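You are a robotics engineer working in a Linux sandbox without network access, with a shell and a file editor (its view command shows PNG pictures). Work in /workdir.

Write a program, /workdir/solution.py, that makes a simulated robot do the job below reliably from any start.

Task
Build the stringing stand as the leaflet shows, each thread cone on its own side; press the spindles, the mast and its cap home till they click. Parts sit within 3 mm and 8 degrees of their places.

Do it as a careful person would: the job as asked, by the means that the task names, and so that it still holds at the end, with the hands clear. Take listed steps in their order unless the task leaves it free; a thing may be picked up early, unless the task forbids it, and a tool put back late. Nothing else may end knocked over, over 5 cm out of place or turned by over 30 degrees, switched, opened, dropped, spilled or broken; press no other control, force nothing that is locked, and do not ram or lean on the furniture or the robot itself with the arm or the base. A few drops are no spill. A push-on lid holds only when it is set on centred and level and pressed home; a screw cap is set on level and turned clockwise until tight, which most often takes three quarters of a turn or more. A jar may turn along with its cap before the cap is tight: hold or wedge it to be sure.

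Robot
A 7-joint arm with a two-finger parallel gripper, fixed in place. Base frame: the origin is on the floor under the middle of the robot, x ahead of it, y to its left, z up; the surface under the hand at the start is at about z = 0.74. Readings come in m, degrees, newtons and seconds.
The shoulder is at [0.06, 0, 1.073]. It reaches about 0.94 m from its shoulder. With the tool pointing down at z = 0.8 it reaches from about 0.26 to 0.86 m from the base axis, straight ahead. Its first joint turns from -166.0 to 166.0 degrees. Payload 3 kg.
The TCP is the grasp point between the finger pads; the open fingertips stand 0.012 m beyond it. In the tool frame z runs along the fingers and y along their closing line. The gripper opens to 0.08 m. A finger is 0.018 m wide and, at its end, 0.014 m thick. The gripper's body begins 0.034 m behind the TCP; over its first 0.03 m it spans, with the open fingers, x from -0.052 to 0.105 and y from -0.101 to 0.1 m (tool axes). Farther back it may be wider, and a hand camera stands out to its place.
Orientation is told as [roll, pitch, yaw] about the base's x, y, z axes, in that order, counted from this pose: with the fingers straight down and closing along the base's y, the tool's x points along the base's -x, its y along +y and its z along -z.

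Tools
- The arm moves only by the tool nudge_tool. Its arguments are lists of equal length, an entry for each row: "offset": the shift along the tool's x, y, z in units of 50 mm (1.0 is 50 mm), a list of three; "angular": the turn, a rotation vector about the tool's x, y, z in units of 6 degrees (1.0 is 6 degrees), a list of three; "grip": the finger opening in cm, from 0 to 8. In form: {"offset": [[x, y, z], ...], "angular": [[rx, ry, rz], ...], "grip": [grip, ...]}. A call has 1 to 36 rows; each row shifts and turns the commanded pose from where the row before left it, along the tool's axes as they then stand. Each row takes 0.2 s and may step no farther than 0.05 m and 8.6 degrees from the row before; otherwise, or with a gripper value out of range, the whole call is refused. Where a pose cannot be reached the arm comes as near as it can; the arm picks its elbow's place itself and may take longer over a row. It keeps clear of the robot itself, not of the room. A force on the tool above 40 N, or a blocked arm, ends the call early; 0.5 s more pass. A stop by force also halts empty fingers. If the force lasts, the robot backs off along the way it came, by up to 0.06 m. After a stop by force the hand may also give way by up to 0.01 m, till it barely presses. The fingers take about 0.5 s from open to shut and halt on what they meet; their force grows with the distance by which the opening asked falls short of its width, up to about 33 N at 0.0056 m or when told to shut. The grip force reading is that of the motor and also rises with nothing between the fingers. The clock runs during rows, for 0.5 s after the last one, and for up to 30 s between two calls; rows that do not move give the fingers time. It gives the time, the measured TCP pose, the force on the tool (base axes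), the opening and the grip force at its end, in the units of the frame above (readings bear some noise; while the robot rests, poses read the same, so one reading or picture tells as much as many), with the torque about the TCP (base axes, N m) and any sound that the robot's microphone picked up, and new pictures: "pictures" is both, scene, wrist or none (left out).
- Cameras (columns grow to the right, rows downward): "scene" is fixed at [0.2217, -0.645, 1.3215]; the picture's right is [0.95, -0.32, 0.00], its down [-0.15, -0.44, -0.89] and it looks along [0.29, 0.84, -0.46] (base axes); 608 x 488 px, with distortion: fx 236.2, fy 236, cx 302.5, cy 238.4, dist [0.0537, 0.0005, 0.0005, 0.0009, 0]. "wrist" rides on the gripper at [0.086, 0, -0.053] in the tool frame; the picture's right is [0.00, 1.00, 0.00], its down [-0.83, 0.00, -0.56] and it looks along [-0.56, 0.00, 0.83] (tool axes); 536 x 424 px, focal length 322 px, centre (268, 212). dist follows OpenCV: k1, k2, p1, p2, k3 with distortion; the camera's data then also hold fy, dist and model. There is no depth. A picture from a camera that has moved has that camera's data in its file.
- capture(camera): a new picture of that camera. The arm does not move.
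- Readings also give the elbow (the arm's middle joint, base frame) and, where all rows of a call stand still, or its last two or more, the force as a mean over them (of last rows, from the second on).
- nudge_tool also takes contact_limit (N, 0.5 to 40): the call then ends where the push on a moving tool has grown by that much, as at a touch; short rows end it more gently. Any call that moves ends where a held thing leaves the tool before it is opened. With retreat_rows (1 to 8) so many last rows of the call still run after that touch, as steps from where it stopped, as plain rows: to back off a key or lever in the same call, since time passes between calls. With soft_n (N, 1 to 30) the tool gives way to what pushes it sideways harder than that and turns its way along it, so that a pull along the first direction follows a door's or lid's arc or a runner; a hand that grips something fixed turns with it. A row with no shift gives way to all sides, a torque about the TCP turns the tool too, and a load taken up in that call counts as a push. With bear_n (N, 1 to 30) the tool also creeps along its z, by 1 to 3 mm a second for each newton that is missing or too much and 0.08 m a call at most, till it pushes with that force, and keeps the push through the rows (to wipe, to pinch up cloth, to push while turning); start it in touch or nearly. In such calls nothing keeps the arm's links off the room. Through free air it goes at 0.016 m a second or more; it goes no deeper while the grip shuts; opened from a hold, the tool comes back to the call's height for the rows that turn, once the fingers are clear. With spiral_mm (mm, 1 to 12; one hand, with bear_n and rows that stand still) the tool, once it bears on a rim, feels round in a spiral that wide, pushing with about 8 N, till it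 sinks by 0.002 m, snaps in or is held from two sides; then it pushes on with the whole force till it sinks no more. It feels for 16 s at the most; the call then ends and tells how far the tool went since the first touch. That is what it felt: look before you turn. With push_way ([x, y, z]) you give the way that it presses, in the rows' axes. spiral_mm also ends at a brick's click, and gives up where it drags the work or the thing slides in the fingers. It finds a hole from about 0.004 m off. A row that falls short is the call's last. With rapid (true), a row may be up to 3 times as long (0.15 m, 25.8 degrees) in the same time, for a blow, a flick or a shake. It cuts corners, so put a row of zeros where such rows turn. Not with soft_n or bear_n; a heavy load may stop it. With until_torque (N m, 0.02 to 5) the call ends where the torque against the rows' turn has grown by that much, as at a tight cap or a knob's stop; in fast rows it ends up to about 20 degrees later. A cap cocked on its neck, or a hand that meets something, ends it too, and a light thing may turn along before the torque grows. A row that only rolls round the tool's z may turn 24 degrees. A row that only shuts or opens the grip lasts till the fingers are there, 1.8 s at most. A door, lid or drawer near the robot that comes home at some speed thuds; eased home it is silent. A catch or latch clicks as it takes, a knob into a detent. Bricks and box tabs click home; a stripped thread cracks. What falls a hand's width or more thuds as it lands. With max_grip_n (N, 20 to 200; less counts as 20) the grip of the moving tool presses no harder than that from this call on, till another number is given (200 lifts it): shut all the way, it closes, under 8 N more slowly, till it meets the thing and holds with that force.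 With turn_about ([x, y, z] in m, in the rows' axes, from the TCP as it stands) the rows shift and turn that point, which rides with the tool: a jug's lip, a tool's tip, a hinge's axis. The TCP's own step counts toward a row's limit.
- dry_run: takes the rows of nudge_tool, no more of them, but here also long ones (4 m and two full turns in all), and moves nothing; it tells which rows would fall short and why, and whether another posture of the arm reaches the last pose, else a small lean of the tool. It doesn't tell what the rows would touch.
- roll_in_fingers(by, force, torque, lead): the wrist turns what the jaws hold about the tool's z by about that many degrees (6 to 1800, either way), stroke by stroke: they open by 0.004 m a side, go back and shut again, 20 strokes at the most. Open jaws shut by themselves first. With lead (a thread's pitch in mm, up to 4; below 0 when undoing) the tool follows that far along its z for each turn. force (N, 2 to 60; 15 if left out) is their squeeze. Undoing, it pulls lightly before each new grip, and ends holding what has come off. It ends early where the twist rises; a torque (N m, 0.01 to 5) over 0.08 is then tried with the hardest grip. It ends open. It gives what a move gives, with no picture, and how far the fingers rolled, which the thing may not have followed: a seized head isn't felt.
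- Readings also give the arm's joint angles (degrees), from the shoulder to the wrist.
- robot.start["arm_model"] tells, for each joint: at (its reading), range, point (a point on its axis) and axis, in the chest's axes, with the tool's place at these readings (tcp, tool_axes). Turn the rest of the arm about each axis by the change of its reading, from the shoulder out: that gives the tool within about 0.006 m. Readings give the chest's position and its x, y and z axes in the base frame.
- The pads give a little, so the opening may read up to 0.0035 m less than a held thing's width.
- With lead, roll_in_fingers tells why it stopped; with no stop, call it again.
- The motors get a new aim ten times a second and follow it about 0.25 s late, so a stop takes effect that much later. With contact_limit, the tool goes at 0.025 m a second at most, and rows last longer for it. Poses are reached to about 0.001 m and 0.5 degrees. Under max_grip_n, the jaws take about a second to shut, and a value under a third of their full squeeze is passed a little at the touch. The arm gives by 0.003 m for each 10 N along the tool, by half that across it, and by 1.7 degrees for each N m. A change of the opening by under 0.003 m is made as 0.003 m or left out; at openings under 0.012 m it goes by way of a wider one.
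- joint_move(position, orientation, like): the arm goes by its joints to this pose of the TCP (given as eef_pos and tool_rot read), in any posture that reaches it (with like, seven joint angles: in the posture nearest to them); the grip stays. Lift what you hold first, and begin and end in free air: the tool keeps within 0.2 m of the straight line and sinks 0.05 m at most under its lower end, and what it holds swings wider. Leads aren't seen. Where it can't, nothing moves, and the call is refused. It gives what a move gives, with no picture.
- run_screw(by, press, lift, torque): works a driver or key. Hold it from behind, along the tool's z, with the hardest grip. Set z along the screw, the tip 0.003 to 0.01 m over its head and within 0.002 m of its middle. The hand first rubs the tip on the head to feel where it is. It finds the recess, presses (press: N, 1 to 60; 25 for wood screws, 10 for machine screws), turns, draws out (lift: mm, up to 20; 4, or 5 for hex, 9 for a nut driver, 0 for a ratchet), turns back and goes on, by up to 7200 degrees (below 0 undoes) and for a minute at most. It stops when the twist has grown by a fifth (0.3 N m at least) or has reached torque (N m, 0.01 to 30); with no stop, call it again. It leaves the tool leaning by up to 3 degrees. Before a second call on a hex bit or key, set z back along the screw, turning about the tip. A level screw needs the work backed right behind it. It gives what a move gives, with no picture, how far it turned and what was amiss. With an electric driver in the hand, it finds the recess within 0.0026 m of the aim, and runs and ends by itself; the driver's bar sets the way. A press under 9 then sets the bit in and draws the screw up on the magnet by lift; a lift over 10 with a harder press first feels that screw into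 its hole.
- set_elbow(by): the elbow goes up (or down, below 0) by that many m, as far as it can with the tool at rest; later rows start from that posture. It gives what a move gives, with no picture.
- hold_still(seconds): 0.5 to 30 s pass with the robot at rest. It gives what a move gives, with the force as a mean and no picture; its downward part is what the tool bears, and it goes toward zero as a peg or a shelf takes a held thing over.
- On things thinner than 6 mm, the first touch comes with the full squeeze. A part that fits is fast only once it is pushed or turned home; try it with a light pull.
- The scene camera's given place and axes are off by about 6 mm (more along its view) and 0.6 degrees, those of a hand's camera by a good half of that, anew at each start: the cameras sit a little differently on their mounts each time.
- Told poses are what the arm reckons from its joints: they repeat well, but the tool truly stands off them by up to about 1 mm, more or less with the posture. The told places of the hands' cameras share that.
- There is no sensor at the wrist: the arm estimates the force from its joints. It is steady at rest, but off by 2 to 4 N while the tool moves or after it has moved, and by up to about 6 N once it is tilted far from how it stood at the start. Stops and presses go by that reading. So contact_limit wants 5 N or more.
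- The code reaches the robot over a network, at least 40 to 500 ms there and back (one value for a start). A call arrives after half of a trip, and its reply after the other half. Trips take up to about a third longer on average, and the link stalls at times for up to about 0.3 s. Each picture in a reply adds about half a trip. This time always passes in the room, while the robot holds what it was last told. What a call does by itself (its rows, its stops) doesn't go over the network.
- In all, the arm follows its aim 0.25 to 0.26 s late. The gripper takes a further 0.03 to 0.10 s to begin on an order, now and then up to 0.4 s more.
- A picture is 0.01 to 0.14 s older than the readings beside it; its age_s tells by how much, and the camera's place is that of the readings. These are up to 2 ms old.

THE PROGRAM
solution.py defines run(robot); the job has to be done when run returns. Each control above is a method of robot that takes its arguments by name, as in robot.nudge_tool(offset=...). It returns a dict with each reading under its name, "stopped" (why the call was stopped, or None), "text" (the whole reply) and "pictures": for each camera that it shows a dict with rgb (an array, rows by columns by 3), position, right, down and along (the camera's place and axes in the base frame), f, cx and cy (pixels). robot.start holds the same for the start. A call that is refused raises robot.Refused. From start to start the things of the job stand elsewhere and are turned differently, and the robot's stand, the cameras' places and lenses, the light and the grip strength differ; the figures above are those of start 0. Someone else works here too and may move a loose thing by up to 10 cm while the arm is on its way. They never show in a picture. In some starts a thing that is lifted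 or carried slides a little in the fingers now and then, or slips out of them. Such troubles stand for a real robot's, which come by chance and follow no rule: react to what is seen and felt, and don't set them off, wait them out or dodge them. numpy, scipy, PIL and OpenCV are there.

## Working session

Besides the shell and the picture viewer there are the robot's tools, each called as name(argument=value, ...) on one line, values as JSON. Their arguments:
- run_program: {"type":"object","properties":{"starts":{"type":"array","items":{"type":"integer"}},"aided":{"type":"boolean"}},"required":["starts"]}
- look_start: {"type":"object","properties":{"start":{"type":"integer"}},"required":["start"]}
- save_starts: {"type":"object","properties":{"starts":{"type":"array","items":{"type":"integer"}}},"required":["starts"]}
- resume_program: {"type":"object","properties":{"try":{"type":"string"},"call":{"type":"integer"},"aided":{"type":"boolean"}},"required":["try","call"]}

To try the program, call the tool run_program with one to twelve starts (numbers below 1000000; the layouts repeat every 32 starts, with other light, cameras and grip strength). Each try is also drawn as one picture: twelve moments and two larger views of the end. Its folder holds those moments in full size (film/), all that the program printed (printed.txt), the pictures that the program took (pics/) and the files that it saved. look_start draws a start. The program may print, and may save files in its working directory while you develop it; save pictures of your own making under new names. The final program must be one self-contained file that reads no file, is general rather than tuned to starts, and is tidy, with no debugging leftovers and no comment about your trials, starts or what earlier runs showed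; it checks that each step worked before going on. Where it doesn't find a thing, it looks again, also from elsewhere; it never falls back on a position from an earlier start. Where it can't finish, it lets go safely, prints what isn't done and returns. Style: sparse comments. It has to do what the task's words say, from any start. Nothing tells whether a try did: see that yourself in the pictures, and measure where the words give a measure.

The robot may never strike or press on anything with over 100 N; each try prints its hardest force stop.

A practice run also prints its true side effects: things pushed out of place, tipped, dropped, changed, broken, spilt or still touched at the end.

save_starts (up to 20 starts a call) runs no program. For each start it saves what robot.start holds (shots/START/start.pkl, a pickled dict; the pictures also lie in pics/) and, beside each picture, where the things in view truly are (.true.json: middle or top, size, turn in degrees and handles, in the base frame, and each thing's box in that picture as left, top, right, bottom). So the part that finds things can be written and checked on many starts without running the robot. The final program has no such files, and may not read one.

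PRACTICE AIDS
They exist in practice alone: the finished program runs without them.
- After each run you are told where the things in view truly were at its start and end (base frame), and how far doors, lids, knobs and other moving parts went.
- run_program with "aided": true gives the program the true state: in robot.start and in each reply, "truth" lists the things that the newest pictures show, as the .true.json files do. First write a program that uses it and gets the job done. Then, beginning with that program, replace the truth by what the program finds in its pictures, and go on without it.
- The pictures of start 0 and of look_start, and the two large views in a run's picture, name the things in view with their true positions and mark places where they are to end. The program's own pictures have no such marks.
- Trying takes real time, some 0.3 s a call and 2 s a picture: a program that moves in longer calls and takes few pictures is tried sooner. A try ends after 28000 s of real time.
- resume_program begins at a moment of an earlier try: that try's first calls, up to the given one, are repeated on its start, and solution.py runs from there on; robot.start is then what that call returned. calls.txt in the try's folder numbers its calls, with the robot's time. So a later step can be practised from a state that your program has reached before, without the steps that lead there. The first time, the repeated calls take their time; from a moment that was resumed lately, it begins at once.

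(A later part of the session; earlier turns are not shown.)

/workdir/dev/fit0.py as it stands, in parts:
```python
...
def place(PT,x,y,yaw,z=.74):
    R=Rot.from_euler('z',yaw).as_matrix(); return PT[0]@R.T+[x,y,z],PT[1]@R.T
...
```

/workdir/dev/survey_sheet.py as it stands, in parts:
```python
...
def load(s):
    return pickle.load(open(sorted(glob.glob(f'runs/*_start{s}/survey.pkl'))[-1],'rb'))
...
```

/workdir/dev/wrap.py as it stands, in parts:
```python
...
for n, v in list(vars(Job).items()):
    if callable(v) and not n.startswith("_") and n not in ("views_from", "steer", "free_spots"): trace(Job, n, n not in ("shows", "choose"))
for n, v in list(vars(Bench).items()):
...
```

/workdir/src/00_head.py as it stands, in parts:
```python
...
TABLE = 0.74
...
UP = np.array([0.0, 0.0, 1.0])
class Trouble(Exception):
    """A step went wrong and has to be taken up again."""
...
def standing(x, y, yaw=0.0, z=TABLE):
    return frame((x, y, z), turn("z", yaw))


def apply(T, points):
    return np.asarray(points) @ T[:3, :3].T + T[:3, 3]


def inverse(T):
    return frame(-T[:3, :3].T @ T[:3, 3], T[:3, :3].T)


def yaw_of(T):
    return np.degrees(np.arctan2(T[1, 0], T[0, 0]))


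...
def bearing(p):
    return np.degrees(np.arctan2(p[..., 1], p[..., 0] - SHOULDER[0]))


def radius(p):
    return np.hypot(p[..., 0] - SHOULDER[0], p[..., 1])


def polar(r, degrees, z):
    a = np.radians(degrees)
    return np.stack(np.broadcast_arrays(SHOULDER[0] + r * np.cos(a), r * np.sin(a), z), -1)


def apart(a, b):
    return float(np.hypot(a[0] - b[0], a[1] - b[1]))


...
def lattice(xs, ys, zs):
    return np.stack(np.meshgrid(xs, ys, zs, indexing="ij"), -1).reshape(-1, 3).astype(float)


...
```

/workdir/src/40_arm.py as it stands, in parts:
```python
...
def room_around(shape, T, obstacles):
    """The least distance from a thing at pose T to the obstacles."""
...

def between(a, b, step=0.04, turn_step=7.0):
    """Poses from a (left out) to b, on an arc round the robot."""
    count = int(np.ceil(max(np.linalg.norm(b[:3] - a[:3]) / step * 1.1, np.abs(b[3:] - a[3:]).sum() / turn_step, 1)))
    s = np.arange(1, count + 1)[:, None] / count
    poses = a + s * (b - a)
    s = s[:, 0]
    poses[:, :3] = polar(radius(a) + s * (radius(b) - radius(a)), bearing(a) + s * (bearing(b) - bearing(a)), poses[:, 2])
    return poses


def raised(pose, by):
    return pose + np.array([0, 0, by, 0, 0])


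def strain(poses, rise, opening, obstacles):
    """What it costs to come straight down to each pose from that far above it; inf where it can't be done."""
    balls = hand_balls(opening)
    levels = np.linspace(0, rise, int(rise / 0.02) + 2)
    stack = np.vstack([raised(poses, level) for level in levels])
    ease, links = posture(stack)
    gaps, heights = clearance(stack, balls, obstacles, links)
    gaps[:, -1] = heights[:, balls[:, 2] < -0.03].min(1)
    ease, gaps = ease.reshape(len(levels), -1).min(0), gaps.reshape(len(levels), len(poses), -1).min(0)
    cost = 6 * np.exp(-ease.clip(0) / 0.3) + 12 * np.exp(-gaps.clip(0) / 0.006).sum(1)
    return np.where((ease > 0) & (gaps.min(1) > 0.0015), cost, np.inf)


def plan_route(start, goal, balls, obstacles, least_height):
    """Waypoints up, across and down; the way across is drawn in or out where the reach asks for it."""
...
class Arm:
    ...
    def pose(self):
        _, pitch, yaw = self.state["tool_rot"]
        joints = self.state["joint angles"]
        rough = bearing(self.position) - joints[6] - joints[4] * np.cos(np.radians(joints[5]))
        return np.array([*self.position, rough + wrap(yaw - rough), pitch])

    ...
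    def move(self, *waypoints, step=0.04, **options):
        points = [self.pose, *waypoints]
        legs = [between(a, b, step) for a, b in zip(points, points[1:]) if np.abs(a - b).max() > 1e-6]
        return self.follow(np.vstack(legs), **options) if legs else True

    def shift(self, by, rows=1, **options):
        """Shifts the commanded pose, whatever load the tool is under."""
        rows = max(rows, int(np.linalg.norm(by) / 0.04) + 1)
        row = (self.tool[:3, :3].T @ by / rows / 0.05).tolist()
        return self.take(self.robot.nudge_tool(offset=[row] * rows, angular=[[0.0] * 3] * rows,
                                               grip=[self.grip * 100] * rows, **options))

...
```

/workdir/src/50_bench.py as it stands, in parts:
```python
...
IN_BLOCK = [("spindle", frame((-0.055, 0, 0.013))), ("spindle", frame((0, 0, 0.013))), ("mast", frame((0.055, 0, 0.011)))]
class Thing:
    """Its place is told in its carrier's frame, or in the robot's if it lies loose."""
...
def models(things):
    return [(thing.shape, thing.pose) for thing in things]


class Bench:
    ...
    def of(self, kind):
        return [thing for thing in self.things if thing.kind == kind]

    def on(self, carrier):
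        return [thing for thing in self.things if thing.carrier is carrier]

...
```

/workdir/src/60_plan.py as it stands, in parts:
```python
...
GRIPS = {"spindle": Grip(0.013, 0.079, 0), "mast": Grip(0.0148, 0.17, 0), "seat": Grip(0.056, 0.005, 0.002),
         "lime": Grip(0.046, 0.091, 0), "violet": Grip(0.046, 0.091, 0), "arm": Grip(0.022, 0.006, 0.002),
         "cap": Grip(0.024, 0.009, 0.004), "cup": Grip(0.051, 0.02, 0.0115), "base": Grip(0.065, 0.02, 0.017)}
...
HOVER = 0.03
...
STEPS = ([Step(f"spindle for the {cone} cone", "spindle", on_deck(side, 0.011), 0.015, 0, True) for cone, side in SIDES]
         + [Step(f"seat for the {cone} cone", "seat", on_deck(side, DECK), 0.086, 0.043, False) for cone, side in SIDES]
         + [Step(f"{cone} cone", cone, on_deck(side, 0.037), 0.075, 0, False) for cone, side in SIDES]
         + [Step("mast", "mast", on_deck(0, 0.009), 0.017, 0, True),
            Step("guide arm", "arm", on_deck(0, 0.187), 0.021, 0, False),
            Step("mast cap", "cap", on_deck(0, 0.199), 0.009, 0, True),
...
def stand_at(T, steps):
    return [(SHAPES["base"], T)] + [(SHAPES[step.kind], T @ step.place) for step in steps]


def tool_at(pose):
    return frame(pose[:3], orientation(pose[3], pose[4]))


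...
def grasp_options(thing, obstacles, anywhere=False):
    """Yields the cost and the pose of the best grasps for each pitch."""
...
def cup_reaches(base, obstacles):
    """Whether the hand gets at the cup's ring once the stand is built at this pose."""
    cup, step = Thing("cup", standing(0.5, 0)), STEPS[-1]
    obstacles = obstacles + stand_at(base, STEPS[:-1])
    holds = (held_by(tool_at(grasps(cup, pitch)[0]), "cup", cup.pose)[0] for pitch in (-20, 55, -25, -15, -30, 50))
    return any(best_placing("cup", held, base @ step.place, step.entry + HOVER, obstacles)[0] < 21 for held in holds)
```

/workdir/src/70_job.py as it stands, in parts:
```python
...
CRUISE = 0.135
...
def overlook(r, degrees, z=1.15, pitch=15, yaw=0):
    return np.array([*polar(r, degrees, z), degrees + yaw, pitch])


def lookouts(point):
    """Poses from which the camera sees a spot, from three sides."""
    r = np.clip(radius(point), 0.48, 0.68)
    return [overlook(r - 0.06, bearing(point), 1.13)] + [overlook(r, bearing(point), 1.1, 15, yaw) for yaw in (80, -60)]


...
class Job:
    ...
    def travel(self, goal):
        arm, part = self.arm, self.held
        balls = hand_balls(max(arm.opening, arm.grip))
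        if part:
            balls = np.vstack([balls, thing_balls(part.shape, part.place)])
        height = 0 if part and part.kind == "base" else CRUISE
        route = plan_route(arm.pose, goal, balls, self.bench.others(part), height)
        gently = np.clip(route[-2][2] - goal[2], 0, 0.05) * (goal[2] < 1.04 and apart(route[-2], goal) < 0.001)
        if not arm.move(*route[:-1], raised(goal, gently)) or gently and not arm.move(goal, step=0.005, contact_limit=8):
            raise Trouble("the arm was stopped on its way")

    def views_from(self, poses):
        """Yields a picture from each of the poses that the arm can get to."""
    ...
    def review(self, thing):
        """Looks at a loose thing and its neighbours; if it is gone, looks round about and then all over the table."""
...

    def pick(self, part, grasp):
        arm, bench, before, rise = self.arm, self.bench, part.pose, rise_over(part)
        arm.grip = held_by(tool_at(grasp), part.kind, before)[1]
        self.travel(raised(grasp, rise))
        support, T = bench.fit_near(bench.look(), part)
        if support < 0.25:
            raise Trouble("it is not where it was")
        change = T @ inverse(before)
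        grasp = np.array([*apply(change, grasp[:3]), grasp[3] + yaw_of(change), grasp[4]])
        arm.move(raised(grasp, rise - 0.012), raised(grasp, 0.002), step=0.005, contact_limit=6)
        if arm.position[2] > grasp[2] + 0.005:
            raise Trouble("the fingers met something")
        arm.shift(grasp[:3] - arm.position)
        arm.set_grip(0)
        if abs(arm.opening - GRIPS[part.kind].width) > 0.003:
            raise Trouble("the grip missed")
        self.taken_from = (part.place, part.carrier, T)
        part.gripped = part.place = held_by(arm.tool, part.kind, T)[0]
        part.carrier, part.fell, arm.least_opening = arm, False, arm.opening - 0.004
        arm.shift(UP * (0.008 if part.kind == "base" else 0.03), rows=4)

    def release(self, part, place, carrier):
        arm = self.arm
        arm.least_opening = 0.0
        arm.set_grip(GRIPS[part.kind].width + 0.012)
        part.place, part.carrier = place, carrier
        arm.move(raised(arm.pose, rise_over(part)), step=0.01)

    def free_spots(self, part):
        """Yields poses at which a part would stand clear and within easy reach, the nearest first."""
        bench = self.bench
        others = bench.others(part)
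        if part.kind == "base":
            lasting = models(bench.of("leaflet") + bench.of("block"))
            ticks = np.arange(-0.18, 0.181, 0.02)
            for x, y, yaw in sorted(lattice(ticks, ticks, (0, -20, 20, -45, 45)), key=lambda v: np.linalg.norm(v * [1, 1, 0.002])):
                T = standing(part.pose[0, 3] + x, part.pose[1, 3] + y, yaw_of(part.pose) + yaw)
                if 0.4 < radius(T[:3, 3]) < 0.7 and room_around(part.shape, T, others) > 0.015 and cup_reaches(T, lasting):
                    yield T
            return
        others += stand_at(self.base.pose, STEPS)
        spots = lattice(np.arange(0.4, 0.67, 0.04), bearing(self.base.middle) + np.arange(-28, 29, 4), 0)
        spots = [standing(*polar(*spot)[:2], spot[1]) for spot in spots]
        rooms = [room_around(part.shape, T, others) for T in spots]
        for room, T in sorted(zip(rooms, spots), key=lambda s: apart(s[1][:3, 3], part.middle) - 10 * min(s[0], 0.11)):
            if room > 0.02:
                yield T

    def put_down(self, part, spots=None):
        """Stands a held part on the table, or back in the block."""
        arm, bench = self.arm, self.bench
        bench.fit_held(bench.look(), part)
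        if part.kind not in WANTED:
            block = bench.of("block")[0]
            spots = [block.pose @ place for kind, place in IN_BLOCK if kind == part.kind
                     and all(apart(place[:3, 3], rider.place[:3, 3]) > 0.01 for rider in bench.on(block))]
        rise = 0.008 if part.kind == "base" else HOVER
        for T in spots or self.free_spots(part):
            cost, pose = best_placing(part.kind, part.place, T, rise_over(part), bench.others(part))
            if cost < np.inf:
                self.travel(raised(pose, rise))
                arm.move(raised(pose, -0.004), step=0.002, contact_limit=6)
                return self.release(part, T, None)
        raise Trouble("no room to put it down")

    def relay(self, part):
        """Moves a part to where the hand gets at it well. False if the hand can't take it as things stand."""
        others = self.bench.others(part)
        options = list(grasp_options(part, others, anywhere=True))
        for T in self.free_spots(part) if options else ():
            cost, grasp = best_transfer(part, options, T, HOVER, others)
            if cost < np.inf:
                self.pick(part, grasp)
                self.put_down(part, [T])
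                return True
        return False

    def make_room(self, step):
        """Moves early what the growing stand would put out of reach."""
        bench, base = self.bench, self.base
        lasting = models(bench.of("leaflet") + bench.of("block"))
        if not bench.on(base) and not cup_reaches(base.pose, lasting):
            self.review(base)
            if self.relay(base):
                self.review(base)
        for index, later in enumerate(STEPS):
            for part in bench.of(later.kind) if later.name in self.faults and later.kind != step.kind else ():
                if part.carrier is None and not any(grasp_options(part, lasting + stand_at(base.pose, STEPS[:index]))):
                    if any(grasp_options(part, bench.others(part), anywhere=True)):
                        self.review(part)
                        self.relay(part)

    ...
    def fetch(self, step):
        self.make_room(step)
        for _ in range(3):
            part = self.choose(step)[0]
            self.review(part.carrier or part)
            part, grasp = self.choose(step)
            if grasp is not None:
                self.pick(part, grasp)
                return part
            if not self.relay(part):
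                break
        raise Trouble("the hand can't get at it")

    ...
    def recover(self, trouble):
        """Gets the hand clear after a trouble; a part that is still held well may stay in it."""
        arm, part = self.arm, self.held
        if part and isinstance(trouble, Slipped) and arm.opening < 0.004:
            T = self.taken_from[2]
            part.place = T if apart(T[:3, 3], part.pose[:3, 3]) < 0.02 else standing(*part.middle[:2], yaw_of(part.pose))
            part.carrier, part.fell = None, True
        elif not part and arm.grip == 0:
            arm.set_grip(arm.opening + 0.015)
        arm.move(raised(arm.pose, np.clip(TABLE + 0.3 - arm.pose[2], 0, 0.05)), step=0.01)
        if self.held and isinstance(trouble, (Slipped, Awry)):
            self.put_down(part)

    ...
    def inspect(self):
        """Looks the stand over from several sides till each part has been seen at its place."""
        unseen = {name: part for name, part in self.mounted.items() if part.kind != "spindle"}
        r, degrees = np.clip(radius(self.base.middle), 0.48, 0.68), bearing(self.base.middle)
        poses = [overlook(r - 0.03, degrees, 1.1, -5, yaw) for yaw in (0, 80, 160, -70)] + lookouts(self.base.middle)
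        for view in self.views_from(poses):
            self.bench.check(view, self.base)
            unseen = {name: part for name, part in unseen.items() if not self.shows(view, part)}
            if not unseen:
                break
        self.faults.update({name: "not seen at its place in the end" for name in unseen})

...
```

resume_program(try="019_start31", call=26)

```text
start 31: the program ran to its end; ended at 110 s after 14 calls; force stops 0; side effects: none; picture: runs/020_start31/film.png
truly, at the start (base frame, m): stringing stand base middle [0.651, 0.46, 0.753], turned 110.0 degrees; cone seat middle [0.385, 0.443, 0.751], turned -19.0 degrees; lime thread cone middle [0.504, 0.755, 0.798], turned -98.0 degrees; cone seat middle [0.32, 0.617, 0.751], turned -20.0 degrees; violet thread cone middle [0.471, 0.556, 0.798], turned 141.0 degrees; thread guide arm middle [0.542, 0.236, 0.746], turned -29.0 degrees; small bead cup middle [0.398, 0.691, 0.753], turned 108.0 degrees; cone spindle middle [0.747, 0.281, 0.803], turned -11.0 degrees; cone spindle middle [0.801, 0.271, 0.803], turned -11.0 degrees; square mast middle [0.855, 0.26, 0.85], turned -11.0 degrees; mast cap middle [0.721, 0.175, 0.75], turned 2.0 degrees
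truly, at the end (base frame, m): stringing stand base middle [0.583, 0.408, 0.753], turned 87.0 degrees; cone seat middle [0.385, 0.443, 0.751], turned -19.0 degrees; cone seat middle [0.32, 0.617, 0.751], turned -20.0 degrees; violet thread cone middle [0.471, 0.556, 0.798], turned 141.0 degrees; thread guide arm middle [0.542, 0.236, 0.746], turned -29.0 degrees; small bead cup middle [0.398, 0.691, 0.753], turned 108.0 degrees; cone spindle middle [0.747, 0.281, 0.803], turned -11.0 degrees; cone spindle middle [0.801, 0.271, 0.803], turned -11.0 degrees; square mast middle [0.855, 0.26, 0.85], turned -11.0 degrees; mast cap middle [0.721, 0.175, 0.75], turned 2.0 degrees; spindle block middle [0.801, 0.271, 0.754], turned -11.0 degrees; stringing stand leaflet middle [0.921, 0.53, 0.873], turned -43.0 degrees
start [0.62   0.4486 0.7707] [-0.1, 14.6, 110.4] [ 1.5 -0.6 -0.2] [-0.11, 0.29, 0.26] 0.065 None
0 [0.6166 0.4463 0.7709] [-0.2, 14.8, 109.0] [10.7  7.  -0.4] [0.21, 0.32, -0.03] 0.0648 None
1 [0.6107 0.4423 0.7711] [-0.3, 14.5, 106.9] [8.  6.4 0.9] [0.08, -0.17, 0.27] 0.065 None
2 [0.6043 0.4382 0.7713] [-0.2, 14.6, 105.1] [ 8.1  7.  -0.2] [0.2, 0.12, 0.6] 0.065 None
3 [0.5984 0.4347 0.7711] [-0.2, 14.6, 103.1] [ 9.3  7.6 -0.5] [-0.12, 0.34, 0.61] 0.065 None
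4 [0.5922 0.4305 0.7713] [-0.2, 14.7, 101.1] [9.8 5.1 0.4] [0.26, 0.04, 0.32] 0.065 None
5 [0.5869 0.4274 0.7712] [-0.1, 14.3, 99.0] [12.   7.4 -0.5] [-0.04, 0.43, 0.16] 0.065 None
6 [0.5804 0.4233 0.7715] [-0.2, 14.4, 97.0] [ 8.3  5.  -1.5] [-0.02, 0.41, 0.51] 0.065 None
7 [0.5748 0.42   0.7716] [-0.3, 14.6, 95.0] [10.8  6.4  3.4] [0.34, -0.31, 0.24] 0.065 None
8 [0.5685 0.4159 0.7714] [-0.4, 14.4, 92.9] [ 9.9  5.9 -0.8] [0.21, 0.58, 0.36] 0.065 None
9 [0.5622 0.4119 0.7715] [-0.4, 14.6, 90.9] [10.4  5.8 -2.4] [0.09, 0.28, 0.22] 0.065 None
10 [0.5569 0.4083 0.7716] [-0.4, 14.4, 89.0] [10.9  6.6 -1. ] [0.43, 0.85, 0.47] 0.065 None
11 [0.55   0.4041 0.7719] [-0.5, 14.6, 86.9] [11.9  6.4 -0.4] [0.26, 0.59, 0.4] 0.065 None
open [0.5499 0.404  0.7718] [-0.4, 14.6, 87.0] [ 0.6 -0.1 -0.7] [0.01, 0.16, 0.11] 0.0799 None
up [0.5467 0.402  0.8708] [-0.4, 14.6, 86.5] [ 1.3  0.2 -0.5] [0.01, 0.21, 0.22] 0.0799 None
```

View /workdir/runs/020_start31/film.png

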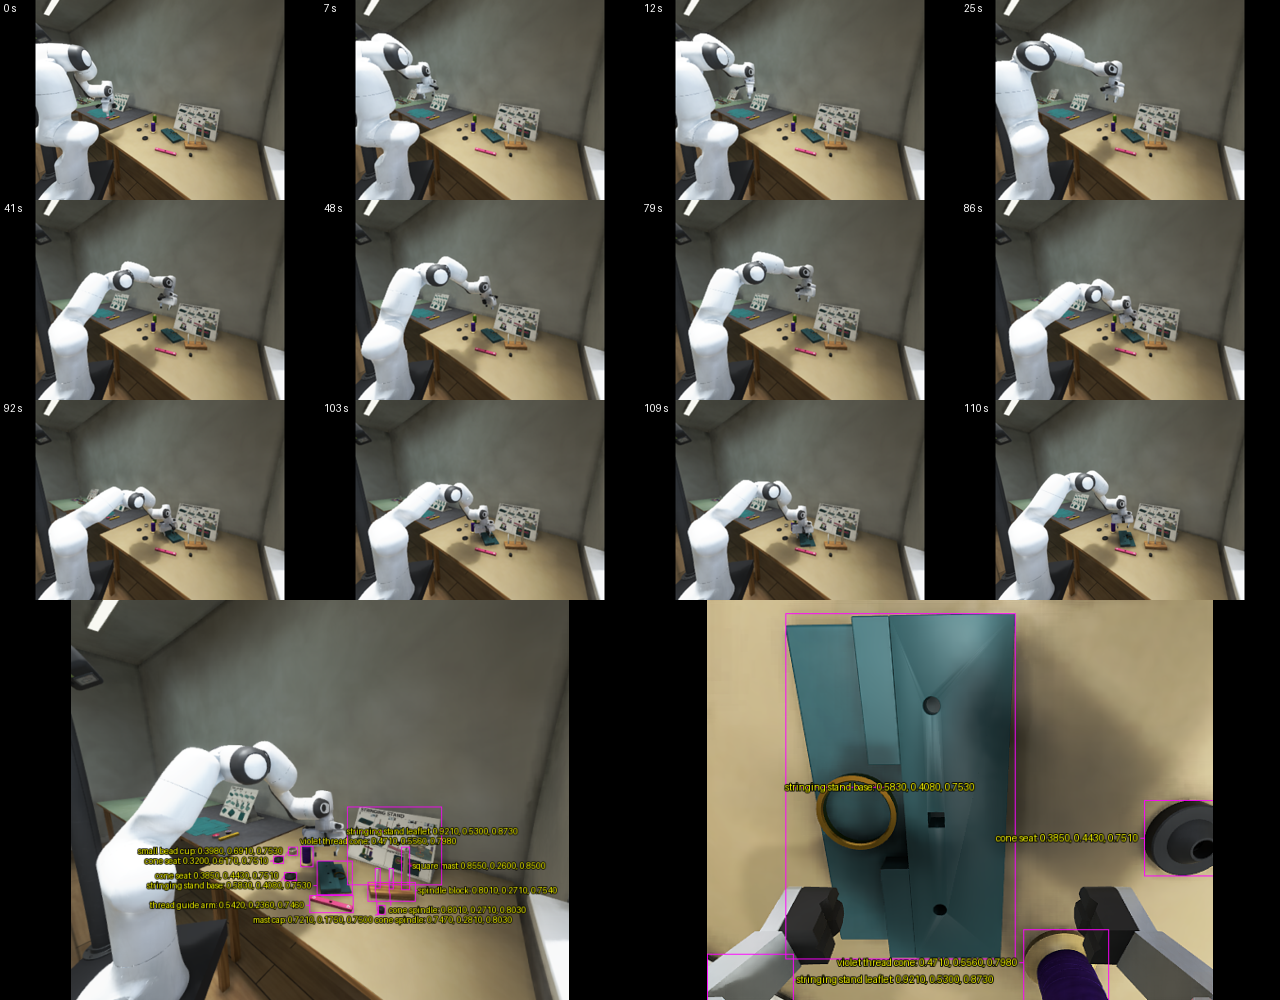

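```bash
cd /workdir && awk '/seat for the violet/{f=1} f' runs/019_start20/log.txt | head -40 | cut -c1-200; awk '/> inspect/{f=1} f' runs/019_start16/log.txt | cut -c1-200; grep -h "shows" runs/019_start*/log.txt | awk '{k=$3; sub(/\[.*/,"",k); print k, $(NF-1), $NF}' | sort | awk '{a[$1" "$2]=a[$1" "$2]" "substr($3,3)} END{for(k in a) print k, a[k]}' | sort | cut -c1-330
```

```text
> carry_out seat for the violet cone
  > mount seat for the violet cone
    > fetch seat for the violet cone
      > make_room seat for the violet cone
      choose seat for the violet cone -> (seat[0.3907 0.8112 0.7400 y-0.0 t0.0] (0.3907 0.8112 0.7572 y217.8 p45.0)) s0.40
      > review seat[0.3907 0.8112 0.7400 y-0.0 t0.0]
        > travel (0.2940 0.5741 1.1300 y67.8 p15.0)
          #86 t221.4 x10 [0.2934, 0.5738, 1.1307] [0.2, 14.9, 68.1] F[-0.7, -1.0, -1.0] w0.0676 j3=3.1 j5=-0.9 
      choose seat for the violet cone -> (seat[0.3901 0.8111 0.7400 y-0.0 t0.0] (0.3901 0.8111 0.7572 y217.9 p45.0)) s0.57
      > pick seat[0.3901 0.8111 0.7400 y-0.0 t0.0] (0.3901 0.8111 0.7572 y217.9 p45.0)
        > travel (0.3901 0.8111 0.8038 y217.9 p45.0)
          #88 t230.1 x29 [0.391, 0.8109, 0.8534] [0.1, 45.0, -141.9] F[0.7, 0.9, 0.6] w0.0775 j3=5.6 j5=-59.7 
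          #89 t233.1 x11 [0.3902, 0.8108, 0.8052] [0.0, 45.0, -142.5] F[0.2, 1.7, 0.7] w0.0775 j3=4.2 j5=-60.0 
        fit_near view90 seat[0.3901 0.8111 0.7400 y-0.0 t0.0] -> (0.02316 [0.3976 0.8168 0.7400 y-0.0 t0.0]) s0.02
        !! Trouble pick it is not where it was
  > recover it is not where it was
    #91 t236.1 x6 [0.3895, 0.8108, 0.8549] [0.0, 45.0, -142.5] F[0.2, 0.8, 0.6] w0.0775 j3=5.3 j5=-59.5 
  > mount seat for the violet cone
    > fetch seat for the violet cone
      > make_room seat for the violet cone
      choose seat for the violet cone -> (seat[0.3901 0.8111 0.7400 y-0.0 t0.0] (0.3901 0.8111 0.7572 y217.9 p45.0)) s0.02
      > review seat[0.3901 0.8111 0.7400 y-0.0 t0.0]
        > travel (0.2937 0.5743 1.1300 y67.9 p15.0)
          #92 t244.0 x29 [0.2947, 0.5742, 1.129] [-0.2, 14.9, 67.9] F[-1.0, -2.0, -0.8] w0.0775 j3=0.1 j5=-0.2 
        check view93 seat[0.3901 0.8111 0.7400 y-0.0 t0.0] -> False s0.02
        locate (view93) seat ([0.0000 0.0000 0.0000 y0.0 t0.0]) [0.3901 0.8111 0.7508] () -> [0.4573 0.7867 0.7400 y0.0 t0.0] s0.18
        find_again view93 seat[0.3901 0.8111 0.7400 y-0.0 t0.0] -> True s0.18
      choose seat for the violet cone -> (seat[0.4573 0.7867 0.7400 y0.0 t0.0] None) s0.18
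      > relay seat[0.4573 0.7867 0.7400 y0.0 t0.0]
      < False
      !! Trouble fetch the hand can't get at it
  > recover the hand can't get at it
  > mount seat for the violet cone
    > fetch seat for the violet cone
      > make_room seat for the violet cone
      choose seat for the violet cone -> (seat[0.4573 0.7867 0.7400 y0.0 t0.0] None) s0.18
      > review seat[0.4573 0.7867 0.7400 y0.0 t0.0]
        > travel (0.3395 0.5534 1.1300 y63.2 p15.0)
          #94 t248.8 x2 [0.3391, 0.5529, 1.131] [0.4, 15.0, 63.4] F[-3.8, -0.5, 1.2] w0.0775 j3=-1.5 j5=0.8 
      choose seat for the violet cone -> (seat[0.4574 0.7868 0.7400 y0.0 t0.0] None) s0.54
> inspect 
  > travel (0.5058 -0.0960 1.1000 y-12.2 p-5.0)
    #249 t490.3 x15 [0.5062, -0.096, 1.0994] [0.0, -5.0, -12.3] F[1.6, -0.8, -0.5] w0.0629 j3=132.3 j5=-25.5 
  shows view250 seat[0.4983 -0.0397 0.7660 y-43.8 t0.0] -> None s0.52
  shows view250 seat[0.5993 -0.1366 0.7660 y-43.8 t0.0] -> None s0.52
  shows view250 lime[0.4983 -0.0397 0.7770 y-43.8 t0.0] -> True s0.67
  shows view250 violet[0.5993 -0.1366 0.7770 y-43.8 t0.0] -> True s0.68
  shows view250 mast[0.5488 -0.0882 0.7490 y-43.8 t0.0] -> True s0.37
  shows view250 arm[0.5488 -0.0882 0.9270 y-43.8 t0.0] -> True s0.64
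  shows view250 cap[0.5488 -0.0882 0.9390 y-43.8 t0.0] -> True s0.66
  shows view250 cup[0.5107 -0.1279 0.7460 y-43.8 t0.0] -> True s0.60
  > travel (0.5058 -0.0960 1.1000 y67.8 p-5.0)
    #251 t494.5 x12 [0.5065, -0.0964, 1.1005] [0.0, -4.9, 68.2] F[0.7, -0.7, 0.1] w0.0629 j3=118.0 j5=-34.7 
  shows view252 seat[0.4991 -0.0398 0.7660 y-44.1 t0.0] -> None s0.53
  shows view252 seat[0.5997 -0.1371 0.7660 y-44.1 t0.0] -> None s0.53
  > travel (0.5058 -0.0960 1.1000 y147.8 p-5.0)
    #253 t498.4 x12 [0.5056, -0.0957, 1.1009] [-0.3, -5.1, 147.8] F[2.4, -2.8, 0.6] w0.0629 j3=113.7 j5=-45.8 
  shows view254 seat[0.4991 -0.0398 0.7660 y-44.1 t0.0] -> None s0.53
  shows view254 seat[0.5997 -0.1371 0.7660 y-44.1 t0.0] -> None s0.53
  > travel (0.5058 -0.0960 1.1000 y-82.2 p-5.0)
    #255 t506.1 x33 [0.5058, -0.0955, 1.1011] [0.0, -5.1, -82.3] F[-0.2, -1.9, -0.6] w0.0629 j3=133.3 j5=-26.4 
  shows view256 seat[0.4990 -0.0399 0.7660 y-44.2 t0.0] -> None s0.54
  shows view256 seat[0.5994 -0.1374 0.7660 y-44.2 t0.0] -> None s0.54
  > travel (0.4765 -0.0897 1.1300 y-12.2 p15.0)
    #257 t510.2 x13 [0.4762, -0.0905, 1.1301] [0.1, 15.0, -12.0] F[1.2, -3.1, -1.1] w0.0629 j3=118.7 j5=-24.7 
  shows view258 seat[0.4985 -0.0400 0.7660 y-44.0 t0.0] -> None s0.57
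  shows view258 seat[0.5991 -0.1373 0.7660 y-44.0 t0.0] -> None s0.57
  > travel (0.5351 -0.1023 1.1000 y67.8 p15.0)
    #259 t514.1 x12 [0.5356, -0.1018, 1.1002] [0.3, 15.2, 68.0] F[0.7, -1.1, 1.7] w0.0629 j3=109.8 j5=-50.8 
  shows view260 seat[0.4992 -0.0397 0.7660 y-44.0 t0.0] -> None s0.57
  shows view260 seat[0.5999 -0.1370 0.7660 y-44.0 t0.0] -> None s0.57
  > travel (0.5351 -0.1023 1.1000 y-72.2 p15.0)
    #261 t519.8 x21 [0.5351, -0.1024, 1.0995] [0.3, 15.1, -72.3] F[1.2, -2.5, -1.3] w0.0629 j3=110.7 j5=-8.7 
  shows view262 seat[0.4989 -0.0399 0.7660 y-44.0 t0.0] -> None s0.58
  shows view262 seat[0.5996 -0.1372 0.7660 y-44.0 t0.0] -> None s0.58
arm True  .55 .56 .57 .57 .57 .57 .58 .59 .61 .61 .61 .64 .64 .65 .70 .71 .71 .72 .72
cap True  .38 .40 .43 .43 .44 .46 .47 .48 .48 .49 .51 .52 .52 .55 .58 .61 .63 .66 .70
cup True  .24 .25 .26 .26 .28 .29 .29 .37 .39 .45 .52 .55 .56 .59 .60 .61 .64 .65
lime True  .51 .54 .54 .55 .58 .60 .60 .61 .61 .63 .64 .66 .66 .67 .67 .68 .68 .69 .71
mast None  .64
mast True  .31 .37 .38 .41 .42 .46 .50 .51 .51 .51 .53 .53 .54 .56 .57 .60 .64 .64 .76
seat None  .28 .28 .46 .46 .46 .46 .46 .46 .47 .47 .47 .47 .47 .47 .48 .48 .48 .48 .48 .48 .49 .49 .49 .49 .50 .50 .50 .50 .51 .51 .51 .51 .51 .51 .51 .51 .51 .51 .51 .51 .52 .52 .52 .52 .52 .52 .53 .53 .53 .53 .53 .53 .53 .53 .53 .53 .53 .53 .53 .53 .54 .54 .54 .54 .54 .54 .54 .54 .54 .54 .54 .54 .54 .54 .55 .55 .55 .55 .55 .55
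seat True  .34 .36 .40 .40 .40 .43 .43 .45 .45 .46 .46 .47 .48 .48 .49 .51 .52 .53 .55 .56 .58
spindle True  .68 .69 .69 .70 .71 .72 .72 .72 .73 .73 .73 .74 .75 .76 .76 .78 .80 .82 .82 .83 .84 .85
violet True  .49 .54 .58 .59 .59 .60 .61 .62 .62 .63 .63 .64 .64 .64 .64 .65 .68 .68 .68
```

```bash
cd /workdir && grep -h "find_again" runs/01[789]_start*/log.txt | grep -v base | cut -c1-120 | head -20; grep -h -B1 "find_again" runs/01[789]_start*/log.txt | grep locate | grep -v base | cut -c1-200 | head -20; for d in runs/019_start*; do echo $d $(grep -o "j3=[-0-9.]*" $d/log.txt | cut -d= -f2 | sort -n | sed -n '1p;$p') / $(grep -o "j5=[-0-9.]*" $d/log.txt | cut -d= -f2 | sort -n | sed -n '1p;$p'); done; awk '/mount bead cup/{f=1} f' runs/019_start16/log.txt | head -50 | cut -c1-170
```

```text
    find_again (view76) cup[0.4470 0.7374 0.7400 y-0.0 t0.0] -> True
    find_again (view95) arm[0.4914 0.1808 0.7400 y75.7 t0.0] -> False
    find_again (view133) arm[0.4914 0.1808 0.7400 y75.7 t0.0] -> False
    find_again (view116) arm[0.4743 -0.0166 0.7400 y107.7 t0.0] -> True
    find_again (view199) arm[0.6703 0.1926 0.7400 y164.9 t0.0] -> True
    find_again (view69) seat[0.5524 -0.3005 0.7400 y-0.0 t0.0] -> True
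    find_again (view192) cap[0.7025 0.0078 0.7400 y-0.0 t0.0] -> True
    find_again (view16) arm[0.5733 -0.3556 0.7400 y168.1 t0.0] -> True
    find_again (view20) block[0.7187 -0.3741 0.7400 y-95.2 t0.0] -> True
        find_again view222 cup[0.5336 0.4438 0.7400 y0.0 t0.0] -> False s0.02
        find_again view93 seat[0.3901 0.8111 0.7400 y-0.0 t0.0] -> True s0.18
        find_again view188 arm[0.5733 -0.3704 0.7400 y168.1 t0.0] -> True s0.19
          find_again view22 arm[0.7864 0.4097 0.7400 y148.6 t0.0] -> True s0.26
    locate (view76) cup -> (0.2803 [0.4477 0.7420 0.7400 y0.0 t0.0])
    locate (view95) arm -> (0.15 None)
    locate (view133) arm -> (0.15 None)
    locate (view116) arm -> (0.4887 [0.4809 -0.0150 0.7400 y107.8 t0.0])
    locate (view199) arm -> (0.4511 [0.6257 0.1513 0.7400 y162.9 t0.0])
    locate (view69) seat -> (0.5837 [0.4737 -0.3381 0.7400 y0.0 t0.0])
    locate (view192) cap -> (0.5347 [0.7700 0.0189 0.7400 y-0.0 t0.0])
    locate (view16) arm -> (0.2852 [0.5879 -0.3661 0.7400 y168.1 t0.0])
    locate (view20) block -> (0.2119 [0.7251 -0.3852 0.7400 y86.2 t0.0])
        locate (view222) cup ([0.0000 0.0000 0.0000 y0.0 t0.0]) [0.5336 0.4438 0.753 ] () -> None s0.02
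        locate (view93) seat ([0.0000 0.0000 0.0000 y0.0 t0.0]) [0.3901 0.8111 0.7508] () -> [0.4573 0.7867 0.7400 y0.0 t0.0] s0.18
        locate (view188) arm ([0.0000 0.0000 0.0000 y0.0 t0.0]) [ 0.5733 -0.3704  0.746 ] () -> [0.4964 -0.3290 0.7400 y170.2 t0.0] s0.19
          locate (view22) arm ([0.0000 0.0000 0.0000 y0.0 t0.0]) [0.7864 0.4097 0.746 ] () -> [0.7854 0.3487 0.7400 y150.6 t0.0] s0.26
runs/019_start13 -133.9 4.6 / -24.9 48.9
runs/019_start14 -65.1 -15.4 / -39.7 27.0
runs/019_start16 -18.4 133.3 / -50.8 19.2
runs/019_start17 -38.6 17.2 / -23.1 38.9
runs/019_start19 -0.5 33.0 / -57.7 41.0
runs/019_start20 -18.4 11.6 / -60.0 6.1
runs/019_start22 -19.5 7.7 / -22.6 46.7
runs/019_start24 -39.0 25.7 / -24.7 35.8
runs/019_start31 -20.5 28.3 / -49.7 21.8
runs/019_start5 -12.9 36.8 / -83.8 33.8
runs/019_start6 -42.6 18.1 / -33.7 67.4
runs/019_start7 -13.1 34.9 / -50.0 18.8
  > mount bead cup
    > fetch bead cup
      > make_room bead cup
      choose bead cup -> (cup[0.7301 0.3362 0.7400 y0.0 t0.0] (0.7301 0.3362 0.7664 y92.6 p-25.0)) s0.48
      > review cup[0.7301 0.3362 0.7400 y0.0 t0.0]
        > travel (0.6142 0.2780 1.1300 y26.6 p15.0)
          #226 t441.8 x11 [0.6137, 0.2778, 1.1276] [-0.1, 15.1, 27.0] F[1.3, -2.6, 0.3] w0.0359 j3=36.4 j5=-13.3 
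      choose bead cup -> (cup[0.7297 0.3377 0.7400 y0.0 t0.0] (0.7297 0.3377 0.7664 y92.8 p-25.0)) s0.46
      > pick cup[0.7297 0.3377 0.7400 y0.0 t0.0] (0.7297 0.3377 0.7664 y92.8 p-25.0)
        > travel (0.7297 0.3377 0.8025 y92.8 p-25.0)
          #228 t448.5 x17 [0.7303, 0.3379, 0.8534] [0.0, -24.9, 92.6] F[1.6, -3.2, -1.5] w0.0729 j3=46.8 j5=-21.9 
          #229 t451.6 x12 [0.7298, 0.3373, 0.8025] [0.1, -24.8, 92.5] F[1.5, -2.4, -0.7] w0.0729 j3=44.2 j5=-23.0 
        fit_near view230 cup[0.7297 0.3377 0.7400 y0.0 t0.0] -> (0.4932 [0.7325 0.3395 0.7400 y0.0 t0.0]) s0.49
        #231 t454.4 x8 [0.7319, 0.3391, 0.7688] [0.1, -25.3, 92.9] F[1.5, -1.7, -0.4] w0.0729 j3=43.0 j5=-23.3 
        #232 t455.3 x1 [0.7328, 0.3396, 0.7659] [0.1, -25.3, 92.9] F[2.0, -3.2, -0.6] w0.0729 j3=42.8 j5=-23.3 
        #233 t457.2 x2 [0.7327, 0.3397, 0.7658] [0.1, -25.3, 92.9] F[2.0, -2.9, -0.7] w0.0502 j3=42.8 j5=-23.3 
        #234 t458.7 x4 [0.7327, 0.3393, 0.796] [0.1, -25.3, 92.9] F[1.9, -3.2, -3.8] w0.0502 j3=45.3 j5=-24.6 
    < cup[0.7327 0.3391 0.7702 y0.0 t0.0]
    > line_up cup[0.7327 0.3391 0.7702 y0.0 t0.0] bead cup
      > travel (0.5109 -0.1280 0.8111 y44.1 p-25.3)
        #235 t466.2 x27 [0.5105, -0.1278, 0.8609] [0.0, -25.3, 44.1] F[0.9, -0.9, -1.2] w0.05 j3=67.9 j5=3.2 
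        #236 t469.0 x11 [0.5111, -0.1275, 0.8103] [0.0, -25.3, 44.1] F[1.5, -1.1, 0.1] w0.05 j3=52.7 j5=-0.2 
      > sight cup[0.5110 -0.1277 0.7845 y-48.8 t0.1] bead cup
        fit_held view237 cup[0.5110 -0.1277 0.7845 y-48.8 t0.1] -> 0.4661 s0.39
        fit_base view237 -> [0.5350 -0.1025 0.7398 y-43.5 t0.0] s0.47
      < [0.5109 -0.1279 0.7460 y-43.5 t0.0]
      #238 t472.8 x5 [0.5112, -0.1277, 0.7916] [0.0, -25.3, 44.1] F[2.6, -1.9, -1.1] w0.05 j3=48.3 j5=-1.1 
      #239 t473.9 x1 [0.512, -0.128, 0.7859] [-0.1, -25.2, 44.1] F[1.1, -1.0, -1.3] w0.05 j3=47.0 j5=-1.3 
    > insert cup[0.5114 -0.1282 0.7601 y-48.6 t0.7] bead cup
      > sight cup[0.5114 -0.1282 0.7601 y-48.6 t0.7] bead cup
        fit_held view240 cup[0.5114 -0.1282 0.7601 y-48.6 t0.7] -> 0.5126 s0.48
        fit_base view240 -> [0.5351 -0.1023 0.7399 y-43.6 t0.0] s0.43
      < [0.5110 -0.1277 0.7460 y-43.6 t0.0]
      #241 t476.9 x1 [0.511, -0.1272, 0.7845] [0.0, -25.3, 44.1] F[0.9, -1.8, -0.5] w0.05 j3=46.9 j5=-1.3 
      #242 t477.7 x1 [0.5121, -0.128, 0.7847] [0.0, -25.3, 44.1] F[1.1, -0.8, -0.2] w0.05 j3=46.8 j5=-1.4 
      #243 t478.6 x1 [0.512, -0.1277, 0.7829] [0.0, -25.3, 44.1] F[0.4, -0.6, -0.1] w0.05 j3=46.4 j5=-1.4 
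      #244 t480.4 x6 [0.5117, -0.1279, 0.7749] [0.0, -25.3, 44.1] F[1.9, -2.2, 0.5] w0.05 j3=44.8 j5=-1.7 
      #245 t481.8 x2 [0.512, -0.1279, 0.774] [0.0, -25.3, 44.1] F[2.4, -1.2, 1.7] w0.05 j3=44.6 j5=-1.8 stopped in row 2: the force on the tool changed by as much as was 
    > release cup[0.5113 -0.1279 0.7484 y-48.5 t0.9] [0.0000 -0.0350 0.0060 y0.0 t0.0] base[0.5351 -0.1023 0.7400 y-43.6 t0.0]
      #246 t482.8 x2 [0.512, -0.1279, 0.774] [-0.1, -25.3, 44.1] F[2.5, -1.1, 1.0] w0.0629 j3=44.6 j5=-1.8 
      #247 t484.3 x4 [0.5116, -0.128, 0.8105] [-0.1, -25.2, 44.1] F[1.5, -1.7, -1.9] w0.0629 j3=52.6 j5=-0.8 
    shows view248 cup[0.5110 -0.1277 0.7460 y-43.6 t0.0] -> True s0.26
> inspect 
  > travel (0.5058 -0.0960 1.1000 y-12.2 p-5.0)
    #249 t490.3 x15 [0.5062, -0.096, 1.0994] [0.0, -5.0, -12.3] F[1.6, -0.8, -0.5] w0.0629 j3=132.3 j5=-25.5 
  shows view250 seat[0.4983 -0.0397 0.7660 y-43.8 t0.0] -> None s0.52
  shows view250 seat[0.5993 -0.1366 0.7660 y-43.8 t0.0] -> None s0.52
  shows view250 lime[0.4983 -0.0397 0.7770 y-43.8 t0.0] -> True s0.67
  shows view250 violet[0.5993 -0.1366 0.7770 y-43.8 t0.0] -> True s0.68
  shows view250 mast[0.5488 -0.0882 0.7490 y-43.8 t0.0] -> True s0.37
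```

```bash
cd /workdir && for s in 13 14; do grep -o "^ *#[0-9]* .*" runs/019_start$s/log.txt | sed -E 's/^ *#([0-9]+).*j3=([-0-9]+).*/\1:\2/' | awk 'NR%3==0' | tr '\n' ' '; echo; echo; done; cat > dev/t_reach.py <<'EOF'
exec(open('/workdir/dev/lib.py').read())
for kind in ('seat','lime','arm','cap','cup','spindle','mast'):
    for yaw in ((0,45,90) if kind in('arm',) else (0,45) if kind=='mast' else (0,)):
        ok=[]
        for r in np.r_[np.arange(.16,.32,.02),np.arange(.8,1.0,.01)]:
            t=Thing(kind,standing(*polar(r,0,0)[:2],yaw,TABLE+.012*(kind in('spindle','mast'))))
            o=list(grasp_options(t,[],True))
            if o: ok.append((round(r,2),min(o,key=lambda x:x[0])[1][3:].round().tolist()))
        print(kind,yaw,ok[0],ok[-1])
EOF
python3 dev/t_reach.py
```

```text
5:4 11:-18 17:-15 22:-24 26:-22 29:-25 34:-24 37:-24 40:-23 43:-24 48:-25 52:-24 55:-30 60:-30 63:-29 66:-29 71:-14 75:-12 78:-25 82:-24 86:-22 90:-27 95:-23 98:-26 102:-33 106:-30 110:-27 115:-20 118:-21 122:-29 126:-27 131:-6 135:-6 138:-33 143:-32 146:-31 150:-37 155:-21 158:-27 162:-28 166:-27 169:-27 172:-28 177:-34 181:-32 185:-27 189:-27 192:-26 196:-36 201:-30 204:-33 208:-29 212:-29 215:-29 218:-28 223:-8 227:-5 230:-44 235:-39 238:-44 244:-128 250:-106 

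5:-15 11:-26 17:-29 21:-29 24:-47 28:-42 32:-40 35:-40 38:-45 43:-31 47:-30 50:-39 55:-37 58:-37 61:-36 64:-36 69:-24 73:-20 76:-43 80:-41 84:-37 88:-21 93:-19 96:-20 100:-37 104:-34 108:-33 113:-20 116:-22 120:-46 124:-41 129:-28 133:-27 136:-41 141:-41 144:-41 149:-28 153:-26 156:-36 161:-36 164:-36 167:-36 170:-35 175:-24 179:-23 183:-45 187:-46 191:-41 196:-26 199:-27 203:-49 207:-49 210:-49 213:-49 217:-27 222:-23 225:-23 229:-35 233:-35 236:-34 241:-56 247:-41 

seat 0 (np.float64(0.16), [36.0, -5.0]) (np.float64(0.88), [180.0, 40.0])
lime 0 (np.float64(0.16), [0.0, 50.0]) (np.float64(0.9), [180.0, 50.0])
arm 0 (np.float64(0.16), [0.0, 40.0]) (np.float64(0.94), [180.0, 40.0])
arm 45 (np.float64(0.16), [45.0, -5.0]) (np.float64(0.9), [45.0, -25.0])
arm 90 (np.float64(0.16), [90.0, 5.0]) (np.float64(0.81), [90.0, 5.0])
cap 0 (np.float64(0.16), [48.0, -5.0]) (np.float64(0.88), [180.0, 40.0])
cup 0 (np.float64(0.16), [30.0, -5.0]) (np.float64(0.88), [180.0, 40.0])
spindle 0 (np.float64(0.16), [0.0, 50.0]) (np.float64(0.9), [180.0, 50.0])
mast 0 (np.float64(0.16), [0.0, 45.0]) (np.float64(0.92), [180.0, 55.0])
mast 45 (np.float64(0.16), [45.0, 55.0]) (np.float64(0.9), [135.0, 55.0])
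```

```bash
cd /workdir && cp -r src tmp/src_019 && python3 - <<'EOF'
import re
def sub(path, old, new, count=1):
    s = open(path).read()
    assert old in s, (path, old)
    open(path, 'w').write(s.replace(old, new, count))

sub('src/40_arm.py', '''def between(a, b, step=0.04, turn_step=7.0):
    """Poses from a (left out) to b, on an arc round the robot."""
    count = int(np.ceil(max(np.linalg.norm(b[:3] - a[:3]) / step * 1.1, np.abs(b[3:] - a[3:]).sum() / turn_step, 1)))''',
'''def between(a, b, step):
    """Poses from a (left out) to b, on an arc round the robot."""
    turn_step = min(350 * step, 7)
    count = int(np.ceil(max(np.linalg.norm(b[:3] - a[:3]) / step * 1.1, np.abs(b[3:] - a[3:]).sum() / turn_step, 1)))''')

sub('src/40_arm.py', '''def strain(poses''', '''def carried(pose, change):
    """A pose after a shift and a turn about the vertical."""
    return np.array([*apply(change, pose[:3]), pose[3] + yaw_of(change), pose[4]])


def strain(poses''')

s = open('src/60_plan.py').read()
s += '''

def base_slide(base, others, lasting):
    """The grasp and the end pose of the shortest slide that brings the cup's ring within reach, or None."""
    options = sorted(grasp_options(base, others), key=lambda option: option[0])[:4]
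    ticks = np.arange(-0.18, 0.181, 0.02)
    for x, y, yaw in sorted(lattice(ticks, ticks, (0, -20, 20, -45, 45)), key=lambda v: np.linalg.norm(v * [1, 1, 0.002])):
        T = standing(base.pose[0, 3] + x, base.pose[1, 3] + y, yaw_of(base.pose) + yaw)
        if not (0.4 < radius(T[:3, 3]) < 0.7 and room_around(base.shape, T, others) > 0.015 and cup_reaches(T, lasting)):
            continue
        for _, grasp in options:
            way = between(grasp, carried(grasp, T @ inverse(base.pose)), 0.01)
            held = inverse(tool_at(grasp)) @ base.pose
            if strain(way, 0.04, 0.08, others).max() < np.inf and all(
                    room_around(base.shape, tool_at(pose) @ held, others) > 0.008 for pose in way):
                return grasp, way[-1]
    return None


def free_spots(part, others, base):
    """Poses at which a part would stand clear and within easy reach, the nearest first."""
    others = others + stand_at(base.pose, STEPS)
    spots = lattice(np.arange(0.4, 0.67, 0.04), bearing(base.middle) + np.arange(-28, 29, 4), 0)
    spots = [standing(*polar(*spot)[:2], spot[1]) for spot in spots]
    spots = [(room_around(part.shape, T, others), T) for T in spots]
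    spots.sort(key=lambda spot: apart(spot[1][:3, 3], part.middle) - 10 * min(spot[0], 0.11))
    return [T for room, T in spots if room > 0.02]
'''
open('src/60_plan.py', 'w').write(s)

p = 'src/70_job.py'
sub(p, '''        height = 0 if part and part.kind == "base" else CRUISE
        route = plan_route(arm.pose, goal, balls, self.bench.others(part), height)''',
'''        route = plan_route(arm.pose, goal, balls, self.bench.others(part), CRUISE)''')
sub(p, '''        change = T @ inverse(before)
        grasp = np.array([*apply(change, grasp[:3]), grasp[3] + yaw_of(change), grasp[4]])
''', '''        grasp = carried(grasp, T @ inverse(before))
''')
sub(p, '''    def pick(self, part, grasp):
''', '''    def take_hold(self, part, grasp):
''')
sub(p, '''        self.taken_from = (part.place, part.carrier, T)
''', '''        self.taken_from = T
''')
sub(p, '''        arm.shift(UP * (0.008 if part.kind == "base" else 0.03), rows=4)
''', '''
    def pick(self, part, grasp):
        self.take_hold(part, grasp)
        self.arm.shift(UP * 0.03, rows=4)
''')
sub(p, "T = self.taken_from[2]", "T = self.taken_from")
s = open(p).read()
a, b = s.index('    def free_spots(self, part):'), s.index('    def put_down(self')
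s = s[:a] + s[b:]
open(p, 'w').write(s)
sub(p, '''        rise = 0.008 if part.kind == "base" else HOVER
        for T in spots or self.free_spots(part):''', '''        for T in spots or free_spots(part, bench.others(part), self.base):''')
sub(p, '''                self.travel(raised(pose, rise))
                arm.move(raised(pose, -0.004)''', '''                self.travel(raised(pose, HOVER))
                arm.move(raised(pose, -0.004)''')
sub(p, "for T in self.free_spots(part) if options else ():", "for T in free_spots(part, others, self.base) if options else ():")
sub(p, '''    def make_room(self, step):
        """Moves early what the growing stand would put out of reach."""
        bench, base = self.bench, self.base
        lasting = models(bench.of("leaflet") + bench.of("block"))
        if not bench.on(base) and not cup_reaches(base.pose, lasting):
            self.review(base)
            if self.relay(base):
                self.review(base)
''', '''    def unblock(self, part):
        """Moves away a loose part that keeps the hand from this one. False if that wouldn't help."""
        def within_reach(*gone):
            return any(grasp_options(part, self.bench.others(part, *gone), anywhere=True))

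        loose = [other for other in self.bench.on(None) if other.kind in GRIPS and other not in (part, self.base)]
        if within_reach() or not within_reach(*loose):
            return False
        loose.sort(key=lambda other: (not within_reach(other), apart(other.middle, part.middle)))
        return any(self.relay(other) for other in loose)

    def slide_base(self, lasting):
        """The base is too heavy for the fingers, so it stays on the table."""
        base = self.base
        self.review(base)
        slide = base_slide(base, self.bench.others(base), lasting)
        if slide is not None:
            self.take_hold(base, slide[0])
            try:
                self.arm.move(slide[1], step=0.004, contact_limit=28)
            finally:
                self.release(base, standing(*base.pose[:2, 3], yaw_of(base.pose)), None)
            self.review(base)

    def make_room(self, step):
        """Moves early what the growing stand would put out of reach."""
        bench, base = self.bench, self.base
        lasting = models(bench.of("leaflet") + bench.of("block"))
        if not bench.on(base) and not cup_reaches(base.pose, lasting):
            self.slide_base(lasting)
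''')
sub(p, '''            if not self.relay(part):
                break
        raise Trouble("the hand can't get at it")''', '''            if not self.relay(part) and not self.unblock(part):
                break
        raise Trouble("the hand can't get at it")''')
sub(p, '''        """Looks the stand over from several sides till each part has been seen at its place."""
        unseen = {name: part for name, part in self.mounted.items() if part.kind != "spindle"}
        r, degrees = np.clip(radius(self.base.middle), 0.48, 0.68), bearing(self.base.middle)
        poses = [overlook(r - 0.03, degrees, 1.1, -5, yaw) for yaw in (0, 80, 160, -70)] + lookouts(self.base.middle)
        for view in self.views_from(poses):''', '''        """Looks the stand over from several sides till each part that the cones don't cover has been seen."""
        unseen = {name: part for name, part in self.mounted.items() if part.kind not in ("spindle", "seat")}
        r, degrees = np.clip(radius(self.base.middle), 0.52, 0.68), bearing(self.base.middle)
        for view in self.views_from(lookouts(self.base.middle) + [overlook(r, degrees, 1.1, 0, yaw) for yaw in (0, 160)]):''')
EOF
cat > dev/t_plan.py <<'EOF'
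exec(open('/workdir/dev/lib.py').read())
def world(s):
    det,th=pickle.load(open(f'/workdir/tmp/world{s%32}.pkl','rb')); b=Bench(None)
    if 'leaflet' not in dict(th): th=th+[('leaflet',dict(det)['leaflet'])]
    b.things=[Thing(k,T) for k,T in th if k not in('spindle','mast')]
    b.things+=[Thing(k,T,b.of('block')[0]) for k,T in IN_BLOCK]
    return b
if __name__=='__main__':
  for s in map(int,sys.argv[1:]):
    b=world(s); base=b.of('base')[0]; t0=time.time()
    lasting=models(b.of('leaflet')+b.of('block'))
    if not cup_reaches(base.pose,lasting):
        print(s,base_slide(base,b.others(base),lasting),time.time()-t0)
EOF
sed -i 's/("views_from", "steer", "free_spots")/("views_from", "steer")/' dev/wrap.py; sh mk.sh dev/wrap.py; python3 dev/t_plan.py $(seq 0 31)
```

```text
22 (array([ 4.70183712e-01, -5.24768742e-02,  7.71525503e-01, -8.20000000e+01,
        2.00000000e+01]), array([ 4.89789797e-01, -6.37571300e-02,  7.71525503e-01, -1.02000000e+02,
        2.00000000e+01])) 1.1252944469451904
31 (array([  0.62045999,   0.44888435,   0.77104989, 110.        ,
        15.        ]), array([ 0.5585    ,  0.42      ,  0.77104989, 90.        , 15.        ])) 4.69964075088501
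```

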